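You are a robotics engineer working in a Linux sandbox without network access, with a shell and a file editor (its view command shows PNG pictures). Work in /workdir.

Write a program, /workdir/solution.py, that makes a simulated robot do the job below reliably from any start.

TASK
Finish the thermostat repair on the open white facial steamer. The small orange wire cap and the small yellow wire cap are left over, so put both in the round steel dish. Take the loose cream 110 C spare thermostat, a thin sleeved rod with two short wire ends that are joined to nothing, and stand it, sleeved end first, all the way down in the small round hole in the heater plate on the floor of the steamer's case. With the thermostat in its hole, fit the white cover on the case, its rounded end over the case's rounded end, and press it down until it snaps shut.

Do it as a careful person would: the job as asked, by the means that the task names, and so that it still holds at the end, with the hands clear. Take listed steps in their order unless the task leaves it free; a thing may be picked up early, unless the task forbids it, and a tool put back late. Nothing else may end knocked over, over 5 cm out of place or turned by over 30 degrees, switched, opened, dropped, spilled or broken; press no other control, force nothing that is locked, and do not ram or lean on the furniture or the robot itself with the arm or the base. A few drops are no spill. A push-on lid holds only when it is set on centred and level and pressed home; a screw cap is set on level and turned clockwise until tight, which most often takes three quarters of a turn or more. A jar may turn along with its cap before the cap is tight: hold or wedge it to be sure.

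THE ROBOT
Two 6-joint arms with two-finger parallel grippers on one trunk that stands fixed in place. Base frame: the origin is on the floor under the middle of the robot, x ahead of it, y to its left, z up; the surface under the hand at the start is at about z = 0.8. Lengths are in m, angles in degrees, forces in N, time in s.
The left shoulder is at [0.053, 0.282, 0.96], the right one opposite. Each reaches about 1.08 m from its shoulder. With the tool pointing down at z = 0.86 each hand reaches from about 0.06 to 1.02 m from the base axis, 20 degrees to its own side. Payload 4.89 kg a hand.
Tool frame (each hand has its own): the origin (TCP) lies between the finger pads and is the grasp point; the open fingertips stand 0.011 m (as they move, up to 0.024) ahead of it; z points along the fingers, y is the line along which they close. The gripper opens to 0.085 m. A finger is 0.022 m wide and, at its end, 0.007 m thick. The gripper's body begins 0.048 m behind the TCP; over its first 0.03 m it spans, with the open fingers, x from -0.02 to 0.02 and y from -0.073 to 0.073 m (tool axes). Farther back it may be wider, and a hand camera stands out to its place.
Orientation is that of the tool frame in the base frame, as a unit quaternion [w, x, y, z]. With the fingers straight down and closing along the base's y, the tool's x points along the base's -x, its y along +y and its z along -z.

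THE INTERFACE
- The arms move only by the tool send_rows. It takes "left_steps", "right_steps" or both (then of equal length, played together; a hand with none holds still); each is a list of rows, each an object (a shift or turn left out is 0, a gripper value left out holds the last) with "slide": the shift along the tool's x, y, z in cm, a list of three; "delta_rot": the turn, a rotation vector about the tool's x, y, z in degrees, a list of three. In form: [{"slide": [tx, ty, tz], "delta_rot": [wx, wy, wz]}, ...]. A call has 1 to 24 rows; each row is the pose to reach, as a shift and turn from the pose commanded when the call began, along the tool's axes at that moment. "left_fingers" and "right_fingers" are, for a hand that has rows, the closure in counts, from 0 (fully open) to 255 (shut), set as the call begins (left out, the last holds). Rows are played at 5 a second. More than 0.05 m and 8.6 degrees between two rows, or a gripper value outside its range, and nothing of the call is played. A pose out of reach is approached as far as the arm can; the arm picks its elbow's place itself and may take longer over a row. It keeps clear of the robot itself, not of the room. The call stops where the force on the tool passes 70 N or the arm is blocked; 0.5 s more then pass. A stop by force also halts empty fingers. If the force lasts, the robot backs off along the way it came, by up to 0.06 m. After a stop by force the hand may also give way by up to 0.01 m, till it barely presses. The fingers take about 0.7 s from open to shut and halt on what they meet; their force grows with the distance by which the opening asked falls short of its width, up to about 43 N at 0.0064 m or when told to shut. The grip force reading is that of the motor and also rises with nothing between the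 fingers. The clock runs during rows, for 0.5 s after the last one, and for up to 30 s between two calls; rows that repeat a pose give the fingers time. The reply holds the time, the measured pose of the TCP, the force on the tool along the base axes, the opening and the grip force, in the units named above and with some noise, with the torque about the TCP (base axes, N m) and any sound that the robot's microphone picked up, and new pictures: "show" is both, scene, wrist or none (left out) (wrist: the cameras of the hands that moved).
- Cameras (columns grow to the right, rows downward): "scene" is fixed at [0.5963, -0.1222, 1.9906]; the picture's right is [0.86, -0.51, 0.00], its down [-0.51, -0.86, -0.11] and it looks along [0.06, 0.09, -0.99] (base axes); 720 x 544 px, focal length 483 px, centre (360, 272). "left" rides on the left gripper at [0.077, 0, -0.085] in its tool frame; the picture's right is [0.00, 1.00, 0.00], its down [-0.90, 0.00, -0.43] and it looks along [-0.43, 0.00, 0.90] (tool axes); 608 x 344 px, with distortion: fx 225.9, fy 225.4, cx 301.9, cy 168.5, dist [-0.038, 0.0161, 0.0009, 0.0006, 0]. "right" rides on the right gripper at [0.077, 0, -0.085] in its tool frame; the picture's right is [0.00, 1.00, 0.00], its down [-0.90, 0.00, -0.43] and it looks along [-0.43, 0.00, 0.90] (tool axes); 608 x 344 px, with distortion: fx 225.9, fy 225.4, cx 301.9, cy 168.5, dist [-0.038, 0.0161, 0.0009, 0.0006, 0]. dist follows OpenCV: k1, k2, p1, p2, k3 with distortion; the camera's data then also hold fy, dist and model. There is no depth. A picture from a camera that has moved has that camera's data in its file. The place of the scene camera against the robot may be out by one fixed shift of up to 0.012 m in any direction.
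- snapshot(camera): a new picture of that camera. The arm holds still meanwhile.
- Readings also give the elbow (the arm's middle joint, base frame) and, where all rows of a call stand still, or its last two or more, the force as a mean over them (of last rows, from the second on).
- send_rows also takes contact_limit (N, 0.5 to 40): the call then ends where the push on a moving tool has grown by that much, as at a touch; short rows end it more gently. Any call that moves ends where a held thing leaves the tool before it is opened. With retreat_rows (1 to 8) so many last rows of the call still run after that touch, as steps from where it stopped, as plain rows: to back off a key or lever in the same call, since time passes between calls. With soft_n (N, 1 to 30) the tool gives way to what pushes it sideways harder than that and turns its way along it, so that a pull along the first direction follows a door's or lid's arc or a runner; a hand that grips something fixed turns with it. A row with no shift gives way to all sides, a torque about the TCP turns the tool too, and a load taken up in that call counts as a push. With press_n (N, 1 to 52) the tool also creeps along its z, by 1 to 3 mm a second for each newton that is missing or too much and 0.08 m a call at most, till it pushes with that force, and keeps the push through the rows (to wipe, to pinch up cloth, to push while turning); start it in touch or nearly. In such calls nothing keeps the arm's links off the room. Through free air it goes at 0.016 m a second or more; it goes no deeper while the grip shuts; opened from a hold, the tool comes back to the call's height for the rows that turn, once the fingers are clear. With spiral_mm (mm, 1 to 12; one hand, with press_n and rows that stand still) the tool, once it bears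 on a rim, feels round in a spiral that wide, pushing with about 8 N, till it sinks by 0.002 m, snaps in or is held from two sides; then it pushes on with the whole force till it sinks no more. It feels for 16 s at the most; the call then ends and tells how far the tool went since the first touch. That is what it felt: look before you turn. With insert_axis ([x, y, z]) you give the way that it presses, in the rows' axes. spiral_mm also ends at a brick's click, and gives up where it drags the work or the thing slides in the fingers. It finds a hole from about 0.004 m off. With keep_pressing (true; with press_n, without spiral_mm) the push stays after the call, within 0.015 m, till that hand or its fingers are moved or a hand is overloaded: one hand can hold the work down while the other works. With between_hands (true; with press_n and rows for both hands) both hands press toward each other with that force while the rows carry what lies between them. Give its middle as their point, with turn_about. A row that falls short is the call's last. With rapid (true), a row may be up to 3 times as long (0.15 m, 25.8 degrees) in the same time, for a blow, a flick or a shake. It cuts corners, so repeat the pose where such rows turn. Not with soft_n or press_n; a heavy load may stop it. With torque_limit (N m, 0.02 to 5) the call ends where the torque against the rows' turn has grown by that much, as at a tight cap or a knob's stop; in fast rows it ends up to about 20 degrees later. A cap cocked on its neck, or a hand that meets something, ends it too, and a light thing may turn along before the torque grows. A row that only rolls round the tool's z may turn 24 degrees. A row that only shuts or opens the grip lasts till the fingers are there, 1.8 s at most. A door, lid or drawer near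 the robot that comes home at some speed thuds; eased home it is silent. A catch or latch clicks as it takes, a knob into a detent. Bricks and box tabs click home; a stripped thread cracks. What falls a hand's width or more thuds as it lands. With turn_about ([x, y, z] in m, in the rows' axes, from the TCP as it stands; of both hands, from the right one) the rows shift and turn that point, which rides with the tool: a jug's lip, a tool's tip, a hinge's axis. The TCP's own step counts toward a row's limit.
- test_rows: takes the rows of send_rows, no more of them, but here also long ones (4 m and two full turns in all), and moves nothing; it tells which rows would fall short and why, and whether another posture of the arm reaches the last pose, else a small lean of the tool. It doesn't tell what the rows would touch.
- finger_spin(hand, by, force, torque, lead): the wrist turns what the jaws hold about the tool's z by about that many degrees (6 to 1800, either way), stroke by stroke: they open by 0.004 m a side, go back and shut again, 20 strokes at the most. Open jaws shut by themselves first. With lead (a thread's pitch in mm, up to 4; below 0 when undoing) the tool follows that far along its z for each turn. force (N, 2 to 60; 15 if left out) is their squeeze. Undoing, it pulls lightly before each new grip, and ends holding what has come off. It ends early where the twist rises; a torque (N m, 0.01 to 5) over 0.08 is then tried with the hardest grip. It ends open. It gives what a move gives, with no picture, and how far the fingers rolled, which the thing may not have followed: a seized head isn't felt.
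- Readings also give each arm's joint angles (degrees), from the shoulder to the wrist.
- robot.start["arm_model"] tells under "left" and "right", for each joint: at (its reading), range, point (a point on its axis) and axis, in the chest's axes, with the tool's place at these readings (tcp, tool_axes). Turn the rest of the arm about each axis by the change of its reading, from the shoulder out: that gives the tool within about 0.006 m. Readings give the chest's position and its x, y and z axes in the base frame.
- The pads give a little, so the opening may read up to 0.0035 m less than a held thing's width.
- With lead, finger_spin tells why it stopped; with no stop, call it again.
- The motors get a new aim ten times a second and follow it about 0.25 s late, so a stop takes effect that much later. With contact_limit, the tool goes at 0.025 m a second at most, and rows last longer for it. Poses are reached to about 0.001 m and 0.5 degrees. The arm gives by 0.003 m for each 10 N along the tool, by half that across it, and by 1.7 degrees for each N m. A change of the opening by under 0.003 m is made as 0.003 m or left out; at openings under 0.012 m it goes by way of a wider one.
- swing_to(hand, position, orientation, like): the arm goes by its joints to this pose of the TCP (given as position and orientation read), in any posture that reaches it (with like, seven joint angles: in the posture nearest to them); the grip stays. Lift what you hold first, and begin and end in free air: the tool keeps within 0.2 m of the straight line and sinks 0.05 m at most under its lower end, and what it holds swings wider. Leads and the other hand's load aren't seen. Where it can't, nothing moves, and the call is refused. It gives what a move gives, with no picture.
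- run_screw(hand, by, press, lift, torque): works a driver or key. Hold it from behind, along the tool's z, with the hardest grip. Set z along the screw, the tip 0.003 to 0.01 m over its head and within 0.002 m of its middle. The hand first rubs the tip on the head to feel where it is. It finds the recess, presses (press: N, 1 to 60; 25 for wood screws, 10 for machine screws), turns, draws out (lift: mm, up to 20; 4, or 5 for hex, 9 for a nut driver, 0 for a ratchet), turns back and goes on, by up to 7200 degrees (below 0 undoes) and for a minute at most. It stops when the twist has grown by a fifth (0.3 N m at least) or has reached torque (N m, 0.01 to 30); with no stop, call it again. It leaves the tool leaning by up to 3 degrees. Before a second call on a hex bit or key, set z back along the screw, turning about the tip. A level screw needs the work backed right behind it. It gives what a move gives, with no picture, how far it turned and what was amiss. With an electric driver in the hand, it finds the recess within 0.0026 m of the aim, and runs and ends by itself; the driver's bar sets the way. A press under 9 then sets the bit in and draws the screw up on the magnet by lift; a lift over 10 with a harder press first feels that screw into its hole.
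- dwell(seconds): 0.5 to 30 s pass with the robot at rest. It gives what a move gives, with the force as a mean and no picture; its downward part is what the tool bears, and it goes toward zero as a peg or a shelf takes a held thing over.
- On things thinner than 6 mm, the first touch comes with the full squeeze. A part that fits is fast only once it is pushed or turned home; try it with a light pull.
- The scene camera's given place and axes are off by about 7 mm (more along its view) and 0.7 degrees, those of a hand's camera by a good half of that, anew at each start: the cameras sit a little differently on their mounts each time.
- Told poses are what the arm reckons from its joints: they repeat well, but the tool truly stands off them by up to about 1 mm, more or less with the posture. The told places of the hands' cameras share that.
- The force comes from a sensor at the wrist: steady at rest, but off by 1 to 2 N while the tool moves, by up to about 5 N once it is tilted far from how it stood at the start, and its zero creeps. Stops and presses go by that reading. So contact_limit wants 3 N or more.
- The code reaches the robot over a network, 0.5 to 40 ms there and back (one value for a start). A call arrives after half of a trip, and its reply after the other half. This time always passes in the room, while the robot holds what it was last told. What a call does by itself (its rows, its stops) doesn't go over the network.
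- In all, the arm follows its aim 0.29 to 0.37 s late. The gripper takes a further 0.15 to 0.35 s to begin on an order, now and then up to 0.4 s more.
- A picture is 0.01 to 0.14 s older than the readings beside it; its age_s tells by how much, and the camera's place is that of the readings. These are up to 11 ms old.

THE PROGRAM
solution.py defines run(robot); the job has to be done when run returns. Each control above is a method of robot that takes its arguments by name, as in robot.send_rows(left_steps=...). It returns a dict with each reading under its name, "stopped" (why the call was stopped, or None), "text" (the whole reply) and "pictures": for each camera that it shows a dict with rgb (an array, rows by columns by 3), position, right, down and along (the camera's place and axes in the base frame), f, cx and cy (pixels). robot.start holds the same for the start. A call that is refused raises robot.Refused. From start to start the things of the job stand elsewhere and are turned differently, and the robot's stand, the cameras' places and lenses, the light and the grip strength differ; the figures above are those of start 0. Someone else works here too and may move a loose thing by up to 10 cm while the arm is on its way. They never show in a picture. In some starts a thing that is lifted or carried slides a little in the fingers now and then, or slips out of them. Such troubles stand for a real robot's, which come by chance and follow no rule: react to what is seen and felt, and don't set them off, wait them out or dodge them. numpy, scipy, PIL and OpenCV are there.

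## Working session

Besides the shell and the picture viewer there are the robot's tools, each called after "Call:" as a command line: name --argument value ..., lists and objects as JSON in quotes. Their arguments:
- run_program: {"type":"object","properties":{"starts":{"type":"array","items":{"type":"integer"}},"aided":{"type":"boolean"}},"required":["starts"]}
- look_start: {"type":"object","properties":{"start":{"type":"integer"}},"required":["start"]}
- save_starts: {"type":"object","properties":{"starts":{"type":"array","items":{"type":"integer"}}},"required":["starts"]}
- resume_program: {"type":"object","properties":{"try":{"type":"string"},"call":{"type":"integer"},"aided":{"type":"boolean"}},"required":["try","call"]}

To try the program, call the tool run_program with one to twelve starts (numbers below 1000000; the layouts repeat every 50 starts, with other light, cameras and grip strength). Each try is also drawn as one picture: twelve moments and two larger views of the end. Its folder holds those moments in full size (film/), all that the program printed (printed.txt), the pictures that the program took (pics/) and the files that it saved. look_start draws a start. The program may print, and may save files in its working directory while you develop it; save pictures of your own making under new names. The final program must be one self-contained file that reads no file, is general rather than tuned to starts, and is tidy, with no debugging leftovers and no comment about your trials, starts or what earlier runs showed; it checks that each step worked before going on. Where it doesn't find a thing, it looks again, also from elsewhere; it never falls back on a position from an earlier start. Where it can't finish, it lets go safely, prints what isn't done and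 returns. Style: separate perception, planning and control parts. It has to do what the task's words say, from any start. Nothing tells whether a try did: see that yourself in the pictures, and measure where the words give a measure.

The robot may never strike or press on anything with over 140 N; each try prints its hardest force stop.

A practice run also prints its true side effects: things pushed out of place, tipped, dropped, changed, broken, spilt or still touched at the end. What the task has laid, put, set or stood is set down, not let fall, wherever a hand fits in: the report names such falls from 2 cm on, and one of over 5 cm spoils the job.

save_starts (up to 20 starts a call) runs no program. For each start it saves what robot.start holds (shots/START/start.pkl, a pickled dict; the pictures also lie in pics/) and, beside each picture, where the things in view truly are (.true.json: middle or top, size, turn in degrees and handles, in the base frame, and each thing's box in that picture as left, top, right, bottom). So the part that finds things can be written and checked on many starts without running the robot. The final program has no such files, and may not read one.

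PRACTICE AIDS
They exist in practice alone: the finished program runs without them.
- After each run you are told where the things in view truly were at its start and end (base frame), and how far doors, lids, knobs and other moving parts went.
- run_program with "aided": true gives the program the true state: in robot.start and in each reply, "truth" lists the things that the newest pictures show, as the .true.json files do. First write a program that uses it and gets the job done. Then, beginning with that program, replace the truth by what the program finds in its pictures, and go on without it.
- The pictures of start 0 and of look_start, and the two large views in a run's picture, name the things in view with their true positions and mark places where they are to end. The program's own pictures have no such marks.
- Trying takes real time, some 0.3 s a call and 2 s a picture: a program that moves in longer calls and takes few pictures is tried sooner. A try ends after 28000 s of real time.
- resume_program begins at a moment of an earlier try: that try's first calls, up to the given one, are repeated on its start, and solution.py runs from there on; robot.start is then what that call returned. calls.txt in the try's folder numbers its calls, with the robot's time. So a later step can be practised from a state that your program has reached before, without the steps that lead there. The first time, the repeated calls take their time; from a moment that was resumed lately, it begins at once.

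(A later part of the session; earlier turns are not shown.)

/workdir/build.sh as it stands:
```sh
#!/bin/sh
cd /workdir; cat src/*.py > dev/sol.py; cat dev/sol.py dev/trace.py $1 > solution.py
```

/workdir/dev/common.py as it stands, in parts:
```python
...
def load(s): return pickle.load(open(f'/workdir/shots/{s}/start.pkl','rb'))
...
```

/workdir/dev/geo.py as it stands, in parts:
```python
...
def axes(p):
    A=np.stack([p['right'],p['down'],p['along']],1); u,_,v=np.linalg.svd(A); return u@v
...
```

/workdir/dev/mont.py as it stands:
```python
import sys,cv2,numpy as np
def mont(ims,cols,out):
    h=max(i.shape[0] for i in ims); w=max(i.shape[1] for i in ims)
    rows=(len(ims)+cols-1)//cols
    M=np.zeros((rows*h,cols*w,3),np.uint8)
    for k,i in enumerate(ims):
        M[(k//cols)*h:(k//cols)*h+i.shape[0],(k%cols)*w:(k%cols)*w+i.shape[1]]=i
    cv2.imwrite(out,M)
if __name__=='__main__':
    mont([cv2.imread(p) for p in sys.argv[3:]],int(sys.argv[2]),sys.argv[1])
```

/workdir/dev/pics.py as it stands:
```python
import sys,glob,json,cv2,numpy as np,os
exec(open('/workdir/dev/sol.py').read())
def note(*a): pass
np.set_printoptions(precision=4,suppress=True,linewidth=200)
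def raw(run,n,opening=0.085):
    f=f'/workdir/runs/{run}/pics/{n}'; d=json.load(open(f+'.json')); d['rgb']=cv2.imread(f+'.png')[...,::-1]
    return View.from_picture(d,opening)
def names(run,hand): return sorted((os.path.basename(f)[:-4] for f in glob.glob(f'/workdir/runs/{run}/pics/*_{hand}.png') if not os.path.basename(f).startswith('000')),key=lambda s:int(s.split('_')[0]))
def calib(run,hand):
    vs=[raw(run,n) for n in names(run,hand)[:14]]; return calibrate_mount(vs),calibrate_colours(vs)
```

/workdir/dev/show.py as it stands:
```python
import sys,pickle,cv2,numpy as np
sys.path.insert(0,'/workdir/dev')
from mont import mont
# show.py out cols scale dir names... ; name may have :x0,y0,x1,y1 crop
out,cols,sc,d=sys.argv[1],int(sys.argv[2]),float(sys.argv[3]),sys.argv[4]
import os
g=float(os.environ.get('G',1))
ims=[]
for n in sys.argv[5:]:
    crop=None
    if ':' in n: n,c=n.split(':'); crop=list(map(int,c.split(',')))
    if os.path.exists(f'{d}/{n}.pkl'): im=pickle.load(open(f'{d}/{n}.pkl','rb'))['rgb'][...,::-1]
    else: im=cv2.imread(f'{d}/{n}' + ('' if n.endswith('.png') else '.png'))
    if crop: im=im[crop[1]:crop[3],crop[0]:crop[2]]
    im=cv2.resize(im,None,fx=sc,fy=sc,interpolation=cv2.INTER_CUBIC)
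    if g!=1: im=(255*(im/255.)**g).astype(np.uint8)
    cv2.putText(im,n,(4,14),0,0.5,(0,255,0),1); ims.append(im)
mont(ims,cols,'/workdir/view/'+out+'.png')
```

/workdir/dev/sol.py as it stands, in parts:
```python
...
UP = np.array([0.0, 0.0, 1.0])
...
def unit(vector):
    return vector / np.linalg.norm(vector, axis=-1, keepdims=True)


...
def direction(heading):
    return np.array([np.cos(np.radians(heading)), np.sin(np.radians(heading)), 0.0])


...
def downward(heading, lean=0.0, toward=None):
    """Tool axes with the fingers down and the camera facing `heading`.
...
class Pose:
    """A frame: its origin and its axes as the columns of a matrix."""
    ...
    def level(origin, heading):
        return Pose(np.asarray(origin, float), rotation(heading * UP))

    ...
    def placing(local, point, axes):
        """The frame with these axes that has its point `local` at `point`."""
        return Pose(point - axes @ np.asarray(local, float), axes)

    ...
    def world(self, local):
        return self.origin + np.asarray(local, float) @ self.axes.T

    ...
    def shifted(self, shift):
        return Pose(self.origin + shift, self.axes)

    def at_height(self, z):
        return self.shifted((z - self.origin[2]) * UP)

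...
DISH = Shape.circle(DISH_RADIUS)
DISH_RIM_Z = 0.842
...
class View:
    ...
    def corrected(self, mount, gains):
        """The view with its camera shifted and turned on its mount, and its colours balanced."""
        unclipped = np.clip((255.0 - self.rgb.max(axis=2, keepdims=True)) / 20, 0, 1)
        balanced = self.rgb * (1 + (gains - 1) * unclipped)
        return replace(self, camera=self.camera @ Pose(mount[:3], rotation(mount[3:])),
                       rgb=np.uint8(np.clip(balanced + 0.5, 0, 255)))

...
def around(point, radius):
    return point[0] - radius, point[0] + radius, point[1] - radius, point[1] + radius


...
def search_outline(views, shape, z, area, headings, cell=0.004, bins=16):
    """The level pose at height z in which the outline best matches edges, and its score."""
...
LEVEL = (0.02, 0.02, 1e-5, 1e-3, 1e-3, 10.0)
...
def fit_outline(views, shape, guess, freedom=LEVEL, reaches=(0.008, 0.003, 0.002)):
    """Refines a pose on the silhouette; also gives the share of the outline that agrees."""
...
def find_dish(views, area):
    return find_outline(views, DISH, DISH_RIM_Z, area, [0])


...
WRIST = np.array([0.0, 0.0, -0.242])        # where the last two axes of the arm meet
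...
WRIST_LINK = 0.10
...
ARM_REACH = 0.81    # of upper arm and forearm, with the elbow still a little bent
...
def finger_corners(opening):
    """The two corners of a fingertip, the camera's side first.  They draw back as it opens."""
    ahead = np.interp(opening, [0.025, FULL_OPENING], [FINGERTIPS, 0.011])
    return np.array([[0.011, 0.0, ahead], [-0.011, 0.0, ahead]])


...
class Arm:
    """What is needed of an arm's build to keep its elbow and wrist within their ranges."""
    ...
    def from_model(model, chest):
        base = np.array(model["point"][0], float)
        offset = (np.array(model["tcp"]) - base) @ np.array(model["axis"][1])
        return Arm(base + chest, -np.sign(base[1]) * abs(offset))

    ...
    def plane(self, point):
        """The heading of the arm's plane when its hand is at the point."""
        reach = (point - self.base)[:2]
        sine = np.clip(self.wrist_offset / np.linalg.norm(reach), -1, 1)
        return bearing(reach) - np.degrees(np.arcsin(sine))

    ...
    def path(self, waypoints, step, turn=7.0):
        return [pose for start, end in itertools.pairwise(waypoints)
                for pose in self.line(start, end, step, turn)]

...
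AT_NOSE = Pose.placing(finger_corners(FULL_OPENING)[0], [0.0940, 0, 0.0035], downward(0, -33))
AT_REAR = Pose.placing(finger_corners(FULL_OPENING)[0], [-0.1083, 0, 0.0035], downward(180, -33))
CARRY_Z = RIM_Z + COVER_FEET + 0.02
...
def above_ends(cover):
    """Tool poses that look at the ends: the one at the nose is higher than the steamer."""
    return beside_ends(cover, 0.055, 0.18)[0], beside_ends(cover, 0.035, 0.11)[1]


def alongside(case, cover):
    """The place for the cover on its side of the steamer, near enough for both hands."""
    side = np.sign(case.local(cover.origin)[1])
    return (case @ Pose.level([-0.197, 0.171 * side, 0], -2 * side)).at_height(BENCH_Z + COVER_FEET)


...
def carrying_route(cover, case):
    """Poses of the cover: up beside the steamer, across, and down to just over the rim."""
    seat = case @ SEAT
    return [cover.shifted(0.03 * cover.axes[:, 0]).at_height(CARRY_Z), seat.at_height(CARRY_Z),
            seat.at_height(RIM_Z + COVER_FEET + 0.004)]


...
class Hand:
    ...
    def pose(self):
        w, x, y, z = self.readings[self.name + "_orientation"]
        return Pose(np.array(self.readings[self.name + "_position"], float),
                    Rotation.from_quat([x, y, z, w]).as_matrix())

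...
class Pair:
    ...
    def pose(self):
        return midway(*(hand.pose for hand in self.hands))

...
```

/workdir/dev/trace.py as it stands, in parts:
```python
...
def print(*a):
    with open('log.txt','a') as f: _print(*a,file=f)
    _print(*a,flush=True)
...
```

View /workdir/runs/076_start448/film.png

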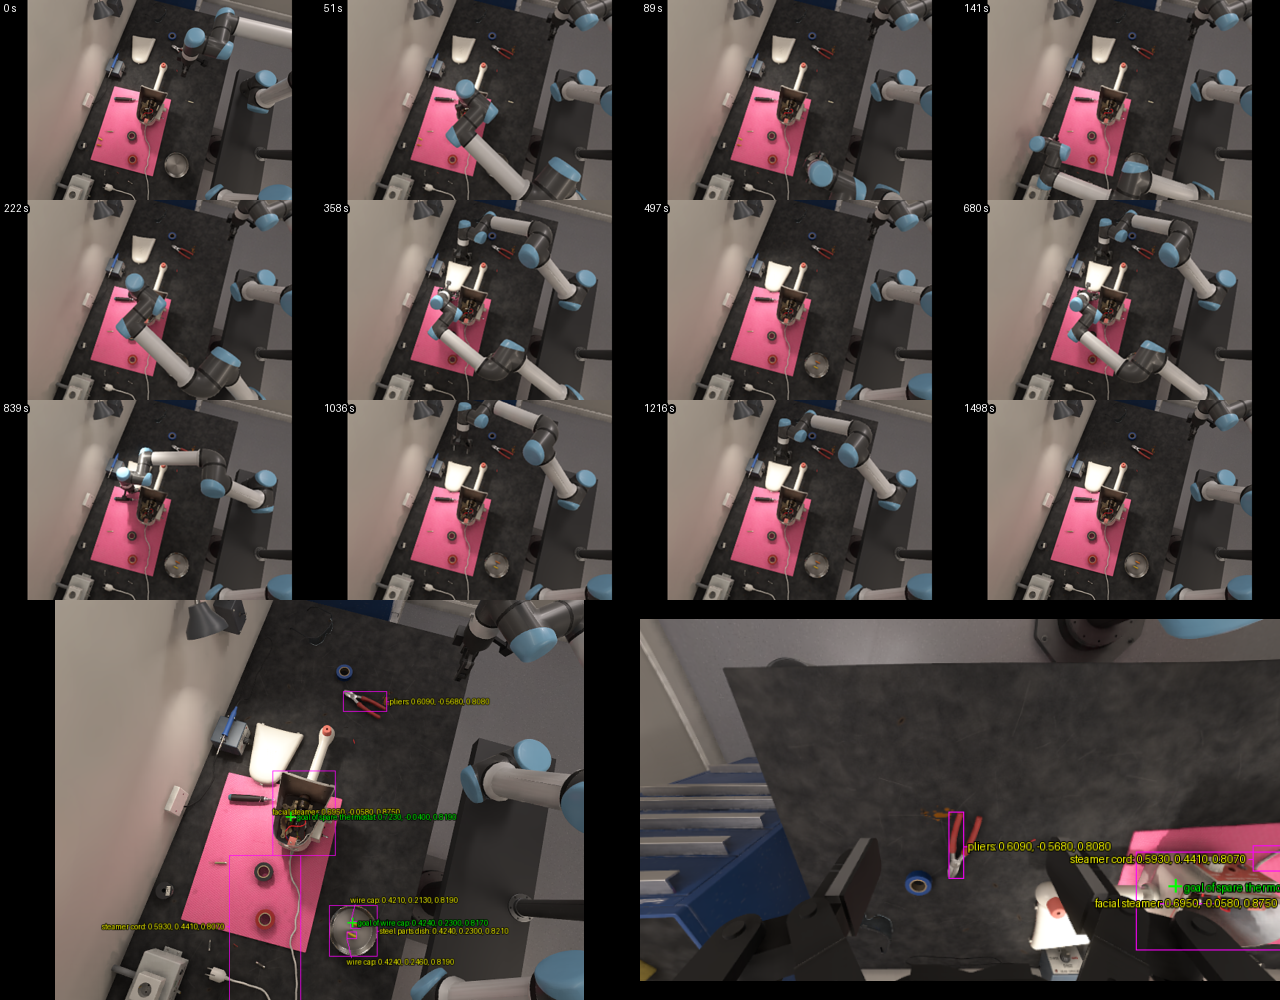

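```bash
cd /workdir && ./build.sh && cat > /tmp/r.py <<'EOF'
import pickle,numpy as np
exec(open('/workdir/dev/sol.py').read())
np.set_printoptions(precision=4,suppress=True,linewidth=200)
import collections
cnt=collections.Counter()
for s in range(50):
    st=pickle.load(open(f'/workdir/shots/{s}/start.pkl','rb'))
    cnt[tuple(np.round(st['arm_model']['left']['point'][0],3))]+=1
print(cnt)
st=pickle.load(open('/workdir/shots/48/start.pkl','rb'))
L=Arm.from_model(st['arm_model']['left'],st['chest position']); R=Arm.from_model(st['arm_model']['right'],st['chest position'])
def slack(arm,pose):
    wrist = pose.world(WRIST); outward = direction(arm.plane(wrist))
    link = WRIST_LINK * unit(np.cross(pose.axes[:, 2], np.cross(UP, outward)))
    return round((ARM_REACH-np.linalg.norm((wrist-link-arm.base)@np.array([outward,UP]).T))*1e3)
for cx,cy in ((0.6949,-0.0567),(0.6949,-0.0067),(0.6449,-0.0567)):
    case=Pose.level([cx,cy,0.945],90); cover=Pose.level([cx+0.207,cy-0.416,0.809],98)
    place=alongside(case,cover); print(place.origin,place.heading)
    for name,nose in (('open',AT_NOSE),('old',Pose.placing(finger_corners(0.022)[0],[0.1,0,0.0035],downward(0,-33)))):
        print(name,'above',slack(L,above_ends(place)[0]),'bench',slack(L,place@nose),'route',[slack(L,p@nose) for p in carrying_route(place.shifted(0.02*UP),case)],'lift',slack(L,(place@nose).shifted([0,0.013,0]).at_height(CARRY_Z+0.02)))
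    print('rear',[slack(R,p@AT_REAR) for p in [place]+carrying_route(place,case)])
print(AT_NOSE.origin,AT_REAR.origin)
EOF
python3 /tmp/r.py; diff src_old8/3_planning.py src/3_planning.py; cat dev/ik.py | head -40
```

```text
Counter({(np.float64(0.06), np.float64(0.42), np.float64(0.0)): 50})
[ 0.8659 -0.2537  0.809 ] 91.99999999999999
open above 7 bench 9 route [0, 207, 212] lift -12
old above 7 bench 15 route [3, 206, 212] lift -6
rear [95, 64, 234, 240]
[ 0.8659 -0.2037  0.809 ] 91.99999999999999
open above 27 bench 33 route [20, 220, 226] lift 9
old above 27 bench 38 route [23, 219, 225] lift 15
rear [100, 67, 226, 232]
[ 0.8159 -0.2537  0.809 ] 91.99999999999999
open above 51 bench 53 route [43, 251, 257] lift 31
old above 51 bench 59 route [46, 251, 257] lift 37
rear [145, 111, 280, 286]
[0.1092 0.     0.0067] [-0.1235  0.      0.0067]
9d8
< FINGER_CORNERS = np.array([[0.011, 0.0, FINGERTIPS], [-0.011, 0.0, FINGERTIPS]])
27a27,32
> def finger_corners(opening):
>     """The two corners of a fingertip, the camera's side first.  They draw back as it opens."""
>     ahead = np.interp(opening, [0.025, FULL_OPENING], [FINGERTIPS, 0.011])
>     return np.array([[0.011, 0.0, ahead], [-0.011, 0.0, ahead]])
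> 
> 
230,231c235,237
< # the catch, and is carried between the open fingertips of both hands, which lean toward its
< # ends.  These are the frames of the tools in that of the cover.
---
> # the catch, and is carried between the fingertips of both hands, which lean toward its ends.
> # They are fully open, as half-open fingers tighten by themselves when they are wedged apart.
> # These are the frames of the tools in that of the cover.
233,235c239,240
< AT_NOSE = Pose.placing([0.011, 0, 0.022], [0.1060, 0, 0.0035], downward(0, -33))
< AT_REAR = Pose.placing([0.011, 0, 0.021], [-0.1075, 0, 0.0035], downward(180, -33))
< END_OPENINGS = (0.04, 0.05)
---
> AT_NOSE = Pose.placing(finger_corners(FULL_OPENING)[0], [0.0940, 0, 0.0035], downward(0, -33))
> AT_REAR = Pose.placing(finger_corners(FULL_OPENING)[0], [-0.1083, 0, 0.0035], downward(180, -33))
238a244,250
> def midway(front, back):
>     """The frame between two tools that face each other, with x toward the front one."""
>     x = unit(front.origin - back.origin)
>     z = unit(np.cross(x, front.axes[:, 1] - back.axes[:, 1]))
>     return Pose((front.origin + back.origin) / 2, np.column_stack([x, np.cross(z, x), z]))
> 
> 
251c263
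<     return beside_ends(cover, 0.04, 0.17)[0], beside_ends(cover, 0.03, 0.10)[1]
---
>     return beside_ends(cover, 0.055, 0.18)[0], beside_ends(cover, 0.035, 0.11)[1]
285c297
<     """Tool poses with the shut fingertips on the middle of the seated cover."""
---
>     """Tool poses with the open fingertips on either side of the seated cover's middle."""
287c299
<     return [Pose.placing([0, 0, FINGERTIPS], middle, downward(heading))
---
>     return [Pose.placing(finger_corners(FULL_OPENING).mean(axis=0), middle, downward(heading))
import pickle,sys
sys.path.insert(0,'/workdir/dev')
from sol import *
np.set_printoptions(linewidth=200,suppress=True,precision=3)
AM=pickle.load(open('/workdir/shots/48/start.pkl','rb'))['arm_model']
def fk(side,q,allp=False):
    m=AM[side]; T=Pose(np.zeros(3),np.eye(3)); pts=[]
    for a,p,d in zip(np.array(m['axis']),np.array(m['point']),np.array(q)-m['at']):
        pts.append(T.world(p)+[0,0,0.96])
        R=rotation(a*d); T=T@Pose(p-R@p,R)
    P=(T@Pose(np.array(m['tcp']),np.array(m['tool_axes']).T)).shifted([0,0,0.96])
    return (P,np.array(pts)) if allp else P
def ik(side,goal,q0):
    def r(q):
        P=fk(side,np.insert(q,2,0)); return np.r_[(P.origin-goal.origin)*1000,rotation_vector(P.axes@goal.axes.T)*5]
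    lo,hi=np.delete(np.array(AM[side]['range']),2,0).T
    s=least_squares(r,np.clip(np.delete(q0,2),lo+.1,hi-.1),bounds=(lo,hi))
    return np.insert(s.x,2,0),np.linalg.norm(s.fun)
def capsules(side,q):
    P,p=fk(side,q,True); n=unit(p[5]-p[4]); W=P.world([0,0,-0.242]); a=unit(W-p[5])
    return {'fore':(p[3],p[4],.04),'w1':(p[4]-.03*n,p[4]+.12*n,.04),'w2':(p[5]-.015*a,p[5]+.11*a,.04),'w3':(P.world([0,0,-.262]),P.world([0,0,-.1]),.04)}
def steamer_gap(case,side,q):
    out={}
    for k,(a,b,r) in capsules(side,q).items():
        pts=case.local(a+np.linspace(0,1,30)[:,None]*(b-a))
        d=np.linalg.norm(pts[:,None,:2]-RIM.points[None,:,:2],axis=2).min(1)
        inside=np.all(np.sum((pts[:,None]*[1,1,0]-RIM.points)*RIM.normals,axis=2)<0.004,axis=1)
        out[k]=round(1000*(np.hypot(np.where(inside,0,d),np.maximum(pts[:,2],0)).min()-r))
    return out
```

```bash
cd /workdir && ls runs/076_start425/pics | grep png | sed -n '30,66p' | tr '\n' ' '; echo; sed -n '85,135p' runs/076_start425/calls.txt | awk '{printf "%s:%s%s ", $1,$2,substr($4,1,2)}'; echo; cat src/2d_things.py; cat src/2b_outline.py
```

```text
104_left.png 121_left.png 128_left.png 132_left.png 139_left.png 143_left.png 150_left.png 154_left.png 161_left.png 165_left.png 172_left.png 176_left.png 183_left.png 187_left.png 194_left.png 198_left.png 205_left.png 209_left.png 216_left.png 220_left.png 226_left.png 231_left.png 237_left.png 242_left.png 248_left.png 265_left.png 269_left.png 287_left.png 293_left.png 297_left.png 306_left.png 310_left.png 316_left.png 321_left.png 327_left.png 334_left.png 349_left.png 
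85:99.8sn 86:101.7te 87:105.1se 88:106.9se 89:106.9sn 90:107.0te 91:108.6se 92:109.7se 93:111.1se 94:112.3se 95:113.3se 96:117.2se 97:118.2se 98:119.6se 99:119.7te 100:121.1se 101:122.9se 102:127.7se 103:127.7sn 104:127.8te 105:129.1se 106:130.5se 107:131.5se 108:136.6se 109:136.7sn 110:136.8te 111:138.6se 112:139.8se 113:139.8sn 114:139.9te 115:141.2se 116:142.6se 117:143.6se 118:148.7se 119:148.8sn 120:148.9te 121:150.7se 122:151.9se 123:152.0sn 124:152.1te 125:153.3se 126:154.7se 127:155.7se 128:160.9se 129:161.0sn 130:161.1te 131:162.9se 132:164.1se 133:164.2sn 134:164.3te 135:165.5se 
# ---------------------------------------------------------------------------------------
# Perception: the things of the job.  Each finder gives a pose, or None.
# ---------------------------------------------------------------------------------------

ALL_HEADINGS = range(0, 360, 4)


def find_outline(views, shape, z, area, headings, freedom=LEVEL):
    """Searches for an outline at about the height and refines it; gives it as a level pose."""
    guess, _ = search_outline(views, shape, z + shape.wall[-1, 1] / 3, area, headings)
    pose, share = fit_outline(views, shape, guess.at_height(z), freedom, (0.012, 0.006, 0.003, 0.002))
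    return Pose.level(pose.origin, pose.heading) if share > 0.5 else None


def find_case(views, area):
    return find_outline(views, RIM, RIM_Z, area, ALL_HEADINGS)


def find_cover(views, area):
    return find_outline(views, COVER, BENCH_Z + COVER_FEET, area, ALL_HEADINGS, PITCHED)


def measure_cover(views, guess):
    """The cover near a guessed pose; either of its ends may also be a little higher or lower."""
    cover, share = fit_outline(views, COVER, guess, PITCHED)
    note("share", share)
    return cover if share > 0.5 else None


def looks_open(view, case):
    """Whether the dark inside of the case is to be seen."""
    colours, _ = view.sample(frame_grid(case, 0.05, 0.03, 0.002))
    note("dark", np.mean(colours.max(axis=2) < 90))
    return np.mean(colours.max(axis=2) < 90) > 0.15


def find_cover_on_case(view, case):
    """The cover in its seat, or higher and askew with its lip on the rim."""
    return find_outline([view], COVER, RIM_Z + 0.005, around(case.origin, 0.05),
                        case.heading + np.arange(-30, 31, 3), ASKEW)


def find_dish(views, area):
    return find_outline(views, DISH, DISH_RIM_Z, area, [0])


def count_caps_in_dish(view, dish):
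    """Goes by the area of their colours, as they may lie against each other."""
    cell = 0.0005
    grid = level_grid(around(dish.origin, DISH_RADIUS), DISH_FLOOR_Z + CAP.width / 2, cell)
    mask, _, _ = colour_mask(view, CAP, grid)
    inside = np.linalg.norm((grid - dish.origin)[..., :2], axis=2) < 0.8 * DISH_RADIUS
    note("area", mask[inside].sum() * cell ** 2 / (CAP.length * CAP.width))
    return int(mask[inside].sum() * cell ** 2 / (CAP.length * CAP.width) + 0.55)


def is_in_dish(point, dish):
    return np.linalg.norm((point - dish.origin)[:2]) < DISH_RADIUS


def find_loose_cap(views, area, case, dish):
    """A wire cap that is neither in the steamer nor in the dish."""
    return find_rod(views, CAP, area,
                    lambda s: not behind_steamer(case, s) and not is_in_dish(s.centre, dish))


def find_thermostat(views, area, case):
    return find_rod(views, THERMOSTAT, area, lambda s: not behind_steamer(case, s))


def measure_thermostat(view, rough):
    """The frame of the thermostat that lies on the bench, from a close view."""
    lying = toward_wires(view, rough.at_height(BENCH_Z + THERMOSTAT.width / 2))
    sleeve, score = fit_sleeve(view, lying, 0.006, range(-6, 7))
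    return sleeve if score > 0.6 else None


# ---------------------------------------------------------------------------------------
# Perception: large things, by their outlines
# ---------------------------------------------------------------------------------------

BENCH_AREA = (0.15, 1.10, -0.75, 0.75)      # least and greatest x, least and greatest y


def around(point, radius):
    return point[0] - radius, point[0] + radius, point[1] - radius, point[1] + radius


def level_grid(area, z, cell):
    """Points of a level plane, with x growing along the columns and y along the rows."""
    x, y = np.meshgrid(np.arange(area[0], area[1], cell), np.arange(area[2], area[3], cell))
    return np.stack([x, y, np.full_like(x, z)], axis=-1)


def edge_maps(views, grid, bins):
    """For each of so many directions, how well the views agree on an edge across it."""
    total = np.zeros((bins, *grid.shape[:2]), np.float32)
    count = np.zeros(grid.shape[:2], np.float32)
    for view in views:
        colours, seen = view.sample(grid)
        seen = cv2.erode(np.uint8(seen), np.ones((5, 5))).astype(np.float32)
        image = cv2.GaussianBlur(np.log(colours + 20), None, 0.7)
        dx, dy = (cv2.Sobel(image, -1, *order, scale=1 / 8) for order in ((1, 0), (0, 1)))
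        xx, yy, xy = (product.mean(axis=2) for product in (dx * dx, dy * dy, dx * dy))
        for k in range(bins):
            angle = 2 * np.pi * k / bins
            total[k] += seen * ((xx - yy) * np.cos(angle) + 2 * xy * np.sin(angle)) / (xx + yy + 0.003)
        count += seen
    return total / (count + 0.3 * np.sqrt(len(views)))


def search_outline(views, shape, z, area, headings, cell=0.004, bins=16):
    """The level pose at height z in which the outline best matches edges, and its score."""
    margin = int(np.abs(shape.points).max() * 1.4 / cell)
    grid = level_grid(np.add(area, np.array([-1, 1, -1, 1]) * margin * cell), z, cell)
    maps = [cv2.blur(m, (2, 2)) for m in edge_maps(views, grid, bins)]
    rows, columns = (size - 2 * margin for size in grid.shape[:2])
    best = None, -1.0
    for heading in headings:
        frame = Pose.level(np.zeros(3), heading)
        offsets = np.rint(frame.world(shape.points[::2]) / cell + 0.5).astype(int) + margin
        kinds = np.rint(bearing(frame.world(shape.normals[::2]).T) * bins / 180).astype(int) % bins
        score = sum(maps[k][y:y + rows, x:x + columns] for (x, y, _), k in zip(offsets, kinds))
        row, column = np.unravel_index(np.argmax(score), score.shape)
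        if score[row, column] / len(kinds) > best[1]:
            best = (Pose.level(grid[row + margin, column + margin], heading),
                    score[row, column] / len(kinds))
    return best


def find_edges(view, points, normals, reach):
    """Where a pale body ends, within reach of each point along its normal, and which were found."""
    step = 0.00025
    offsets = np.arange(-reach - 0.002, reach + 0.002, step)
    tangents = np.cross(UP, normals)
    lines = points[:, None] + offsets[:, None] * normals[:, None]
    samples = [view.sample(lines + side * tangents[:, None]) for side in (-0.0012, 0, 0.0012)]
    colours = np.mean([colour for colour, _ in samples], axis=0)
    seen = np.all([mask for _, mask in samples], axis=(0, 2))
    slope = np.gradient(cv2.GaussianBlur(colours, (9, 1), 1.6), axis=1) * 0.001 / step
    tint = np.stack([slope[..., 0] - slope[..., 1], slope[..., 2] - slope[..., 1]], axis=-1)
    strength = np.hypot(np.maximum(-slope.mean(axis=2), 0), np.linalg.norm(tint, axis=2))
    peak = np.argmax(strength * np.exp(-0.5 * (offsets / (1.2 * reach)) ** 2), axis=1)
    weights = np.maximum(strength - 0.6 * strength[np.arange(len(peak)), peak, None], 0)
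    weights *= np.abs(offsets - offsets[peak, None]) < 0.0016
    found = weights @ offsets / (weights.sum(axis=1) + 1e-9)
    strong = strength[np.arange(len(peak)), peak] > 8
    return points + found[:, None] * normals, seen, seen & strong & (np.abs(found) < reach)


# How far a fit may shift a pose along its axes, and turn it about them.
LEVEL = (0.02, 0.02, 1e-5, 1e-3, 1e-3, 10.0)
PITCHED = (0.02, 0.02, 0.003, 1e-3, 0.5, 10.0)
ASKEW = (0.02, 0.02, 0.004, 1.5, 1.5, 10.0)


def fit_outline(views, shape, guess, freedom=LEVEL, reaches=(0.008, 0.003, 0.002)):
    """Refines a pose on the silhouette; also gives the share of the outline that agrees."""
    spread = np.append(freedom, 0.0005)

    def posed(change):
        return guess @ Pose(change[:3], rotation(change[3:6]))

    change = np.zeros(7)
    for reach in reaches:
        pose, sightings, in_sight = posed(change), [], 0
        for view in views:
            points = shape.silhouette(pose.local(view.camera.origin))
            normals = shape.normals @ pose.axes.T
            edges, seen, found = find_edges(view, pose.world(points), normals, reach)
            planes = unit(np.cross(np.cross(UP, normals), edges - view.camera.origin))
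            planes *= np.sign(np.sum(planes * normals, axis=1))[:, None]
            sightings.append(np.hstack([points, planes, edges])[found])
            in_sight += seen.sum()
        points, planes, edges = np.hsplit(np.vstack(sightings), 3)
        if len(points) < 20:
            return guess, 0.0

        def misses(trial):
            return np.sum((posed(trial).world(points) - edges) * planes, axis=1) + trial[6]

        change = robust_fit(misses, change, spread, 0.15 * reach)
    return posed(change), np.sum(np.abs(misses(change)) < 0.001) / in_sight
```

```bash
cd /workdir && G=0.8 python3 dev/show.py a 2 1 runs/076_start425 pics/121_left pics/128_left pics/132_left pics/139_left pics/265_left pics/269_left pics/287_left pics/293_left 2>&1 | tail -2; cat > /tmp/d.py <<'EOF'
exec(open('/workdir/dev/pics.py').read())
run='076_start425'; m,g=calib(run,'left')
for n,o in (('121_left',0.009),('128_left',0.009),('132_left',0.009),('139_left',0.009),('150_left',0.009),('265_left',0.085),('293_left',0.009),('297_left',0.009),('306_left',0.009)):
    v=raw(run,n,o).corrected(m,g)
    guess,sc=search_outline([v],DISH,DISH_RIM_Z,around([0.271,0.145],0.01),[0])
    pose,share=fit_outline([v],DISH,guess,LEVEL,(0.012,0.006,0.003,0.002))
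    print(n,v.camera.origin,guess.origin,round(sc,2),pose.origin,round(share,2))
EOF
python3 /tmp/d.py
```

```text
121_left [0.2347 0.1657 1.0352] [0.273 0.147 0.842] 0.43 [0.2714 0.1454 0.842 ] 1.0
128_left [0.2129 0.1978 0.9212] [0.269 0.143 0.842] 0.17 [0.2716 0.1457 0.842 ] 0.92
132_left [0.2349 0.1649 1.0361] [0.273 0.147 0.842] 0.43 [0.2716 0.1453 0.842 ] 1.0
139_left [0.2133 0.1973 0.9213] [0.269 0.143 0.842] 0.17 [0.2672 0.14   0.842 ] 0.43
150_left [0.2127 0.1973 0.9213] [0.269 0.143 0.842] 0.17 [0.2714 0.1457 0.842 ] 0.87
265_left [0.2344 0.1653 1.0351] [0.273 0.147 0.842] 0.56 [0.2712 0.1454 0.842 ] 1.0
293_left [0.2136 0.1958 0.9215] [0.269 0.143 0.842] 0.17 [0.2715 0.1457 0.842 ] 0.87
297_left [0.2357 0.163  1.0362] [0.273 0.143 0.842] 0.43 [0.2714 0.1449 0.842 ] 1.0
306_left [0.2134 0.1972 0.9216] [0.269 0.143 0.842] 0.17 [0.2716 0.1455 0.842 ] 0.87
```

View /workdir/view/a.png

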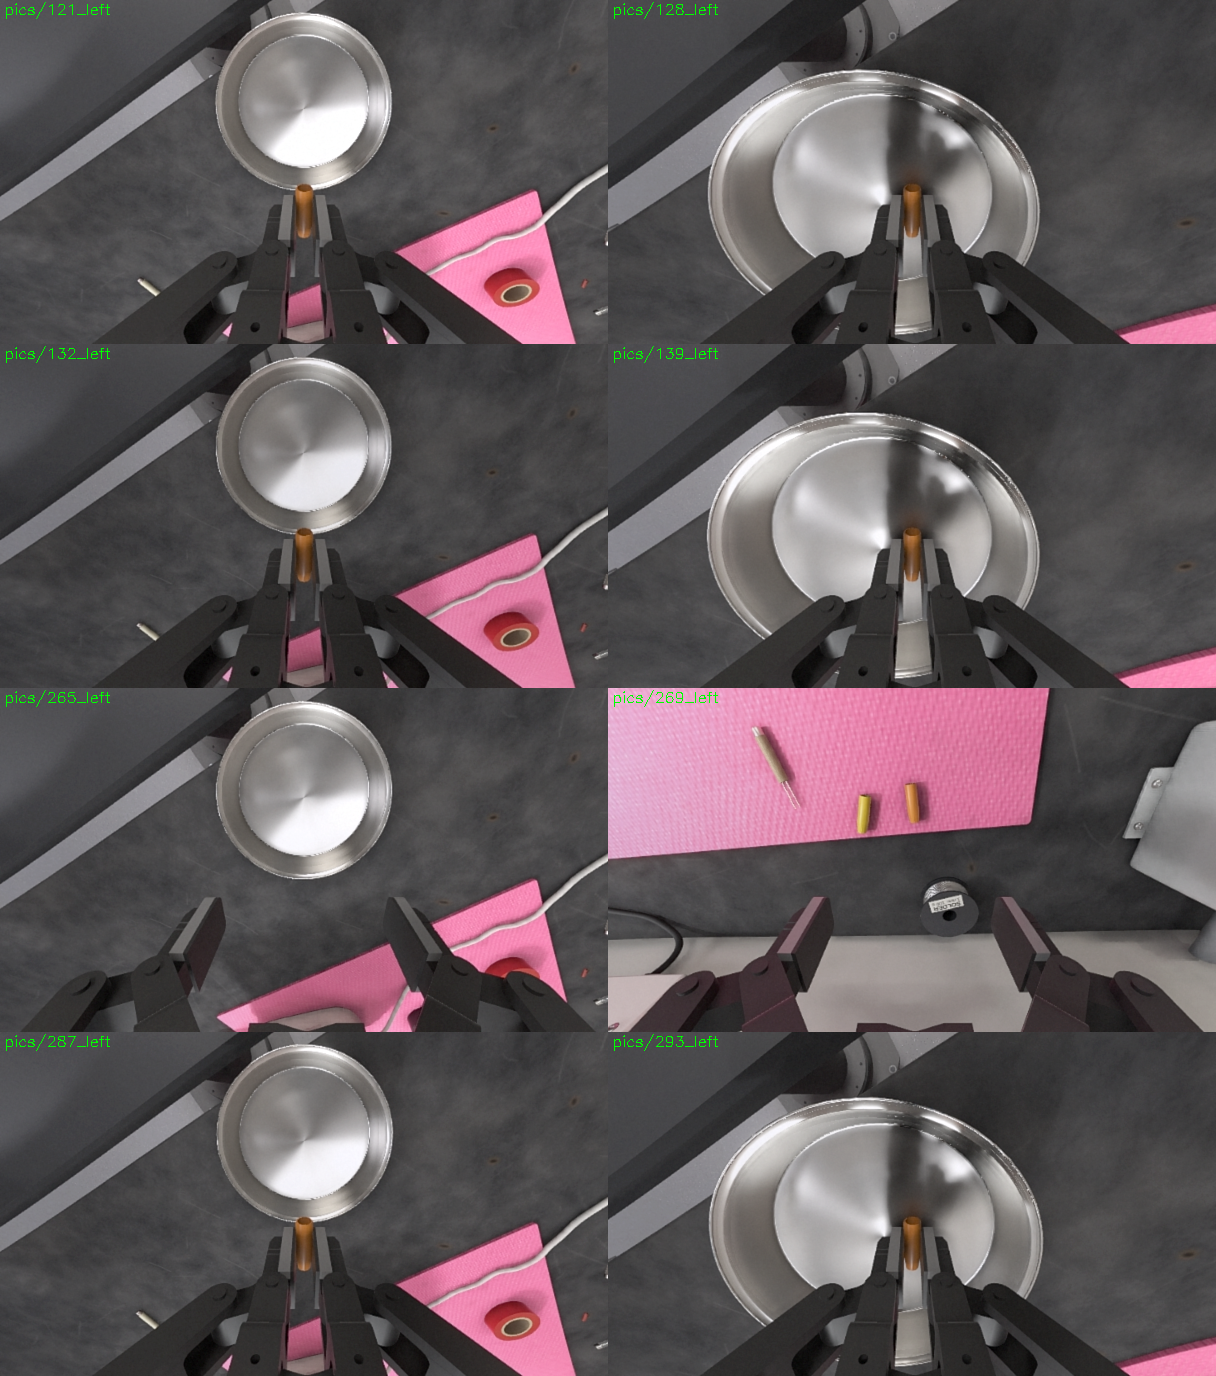

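```bash
cd /workdir && cat > /tmp/d.py <<'EOF'
exec(open('/workdir/dev/pics.py').read())
from multiprocessing import Pool
def one(run):
    m,g=calib(run,'left'); ns=names(run,'left'); out=[]
    for a,b in zip(ns[14:],ns[15:]):
        p=json.load(open(f'/workdir/runs/{run}/pics/{b}.json'))['position']
        if p[2]<0.94 and p[0]<0.5:
            dish=find_dish([raw(run,a,0.009).corrected(m,g)],around(p,0.15))
            if dish is None: out.append('nodish'); continue
            v=raw(run,b,0.009).corrected(m,g)
            sh=[fit_outline([v],DISH,dish,LEVEL,r)[1] for r in ((0.008,0.003,0.002),(0.003,0.002))]
            neg=max(fit_outline([v],DISH,dish.shifted(d*direction(h)),LEVEL,(0.003,0.002))[1] for d in (0.012,0.025) for h in range(0,360,60))
            out.append('%.2f/%.2f(%.2f)'%(*sh,neg))
    return run[4:]+' '+' '.join(out[:6])
runs=[os.path.basename(d) for d in sorted(glob.glob('/workdir/runs/076_*')+glob.glob('/workdir/runs/050_*'))]
with Pool(4) as P:
    for r in P.imap(one,runs): print(r,flush=True)
EOF
nproc; OMP_NUM_THREADS=1 timeout 550 python3 /tmp/d.py
```

```text
2
start300 1.00/1.00(0.50) 1.00/1.00(0.36)
start301 1.00/1.00(0.38) 1.00/1.00(0.45)
start302 1.00/1.00(0.48) 1.00/1.00(0.31)
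start304 1.00/1.00(0.40) 1.00/1.00(0.43)
start305 1.00/1.00(0.31) 1.00/1.00(0.35)
start311 0.96/0.96(0.48)
start326 1.00/1.00(0.49)
start329 1.00/1.00(0.48) 1.00/1.00(0.47)
start330 1.00/1.00(0.43) 1.00/1.00(0.40)
start331 1.00/1.00(0.49)
start337 1.00/1.00(0.44)
start348 1.00/1.00(0.41)
start400 1.00/1.00(0.42) 1.00/1.00(0.46)
start404 1.00/1.00(1.00) 1.00/1.00(0.50)
start408 1.00/1.00(0.37) 1.00/1.00(0.43)
start411 1.00/1.00(0.48)
start418 1.00/1.00(0.38) 1.00/1.00(0.52)
start424 1.00/1.00(0.47) 1.00/1.00(0.41)
start425 0.89/0.92(0.42) 0.88/0.87(0.43) 0.92/0.89(0.37) 0.88/0.87(0.45) 0.94/0.92(0.41) 0.91/0.92(0.42)
start426 1.00/1.00(0.47)
start428 1.00/1.00(0.47)
start430 1.00/1.00(0.35) 1.00/1.00(0.00)
start437 1.00/1.00(0.58)
start448 1.00/1.00(0.39)
```

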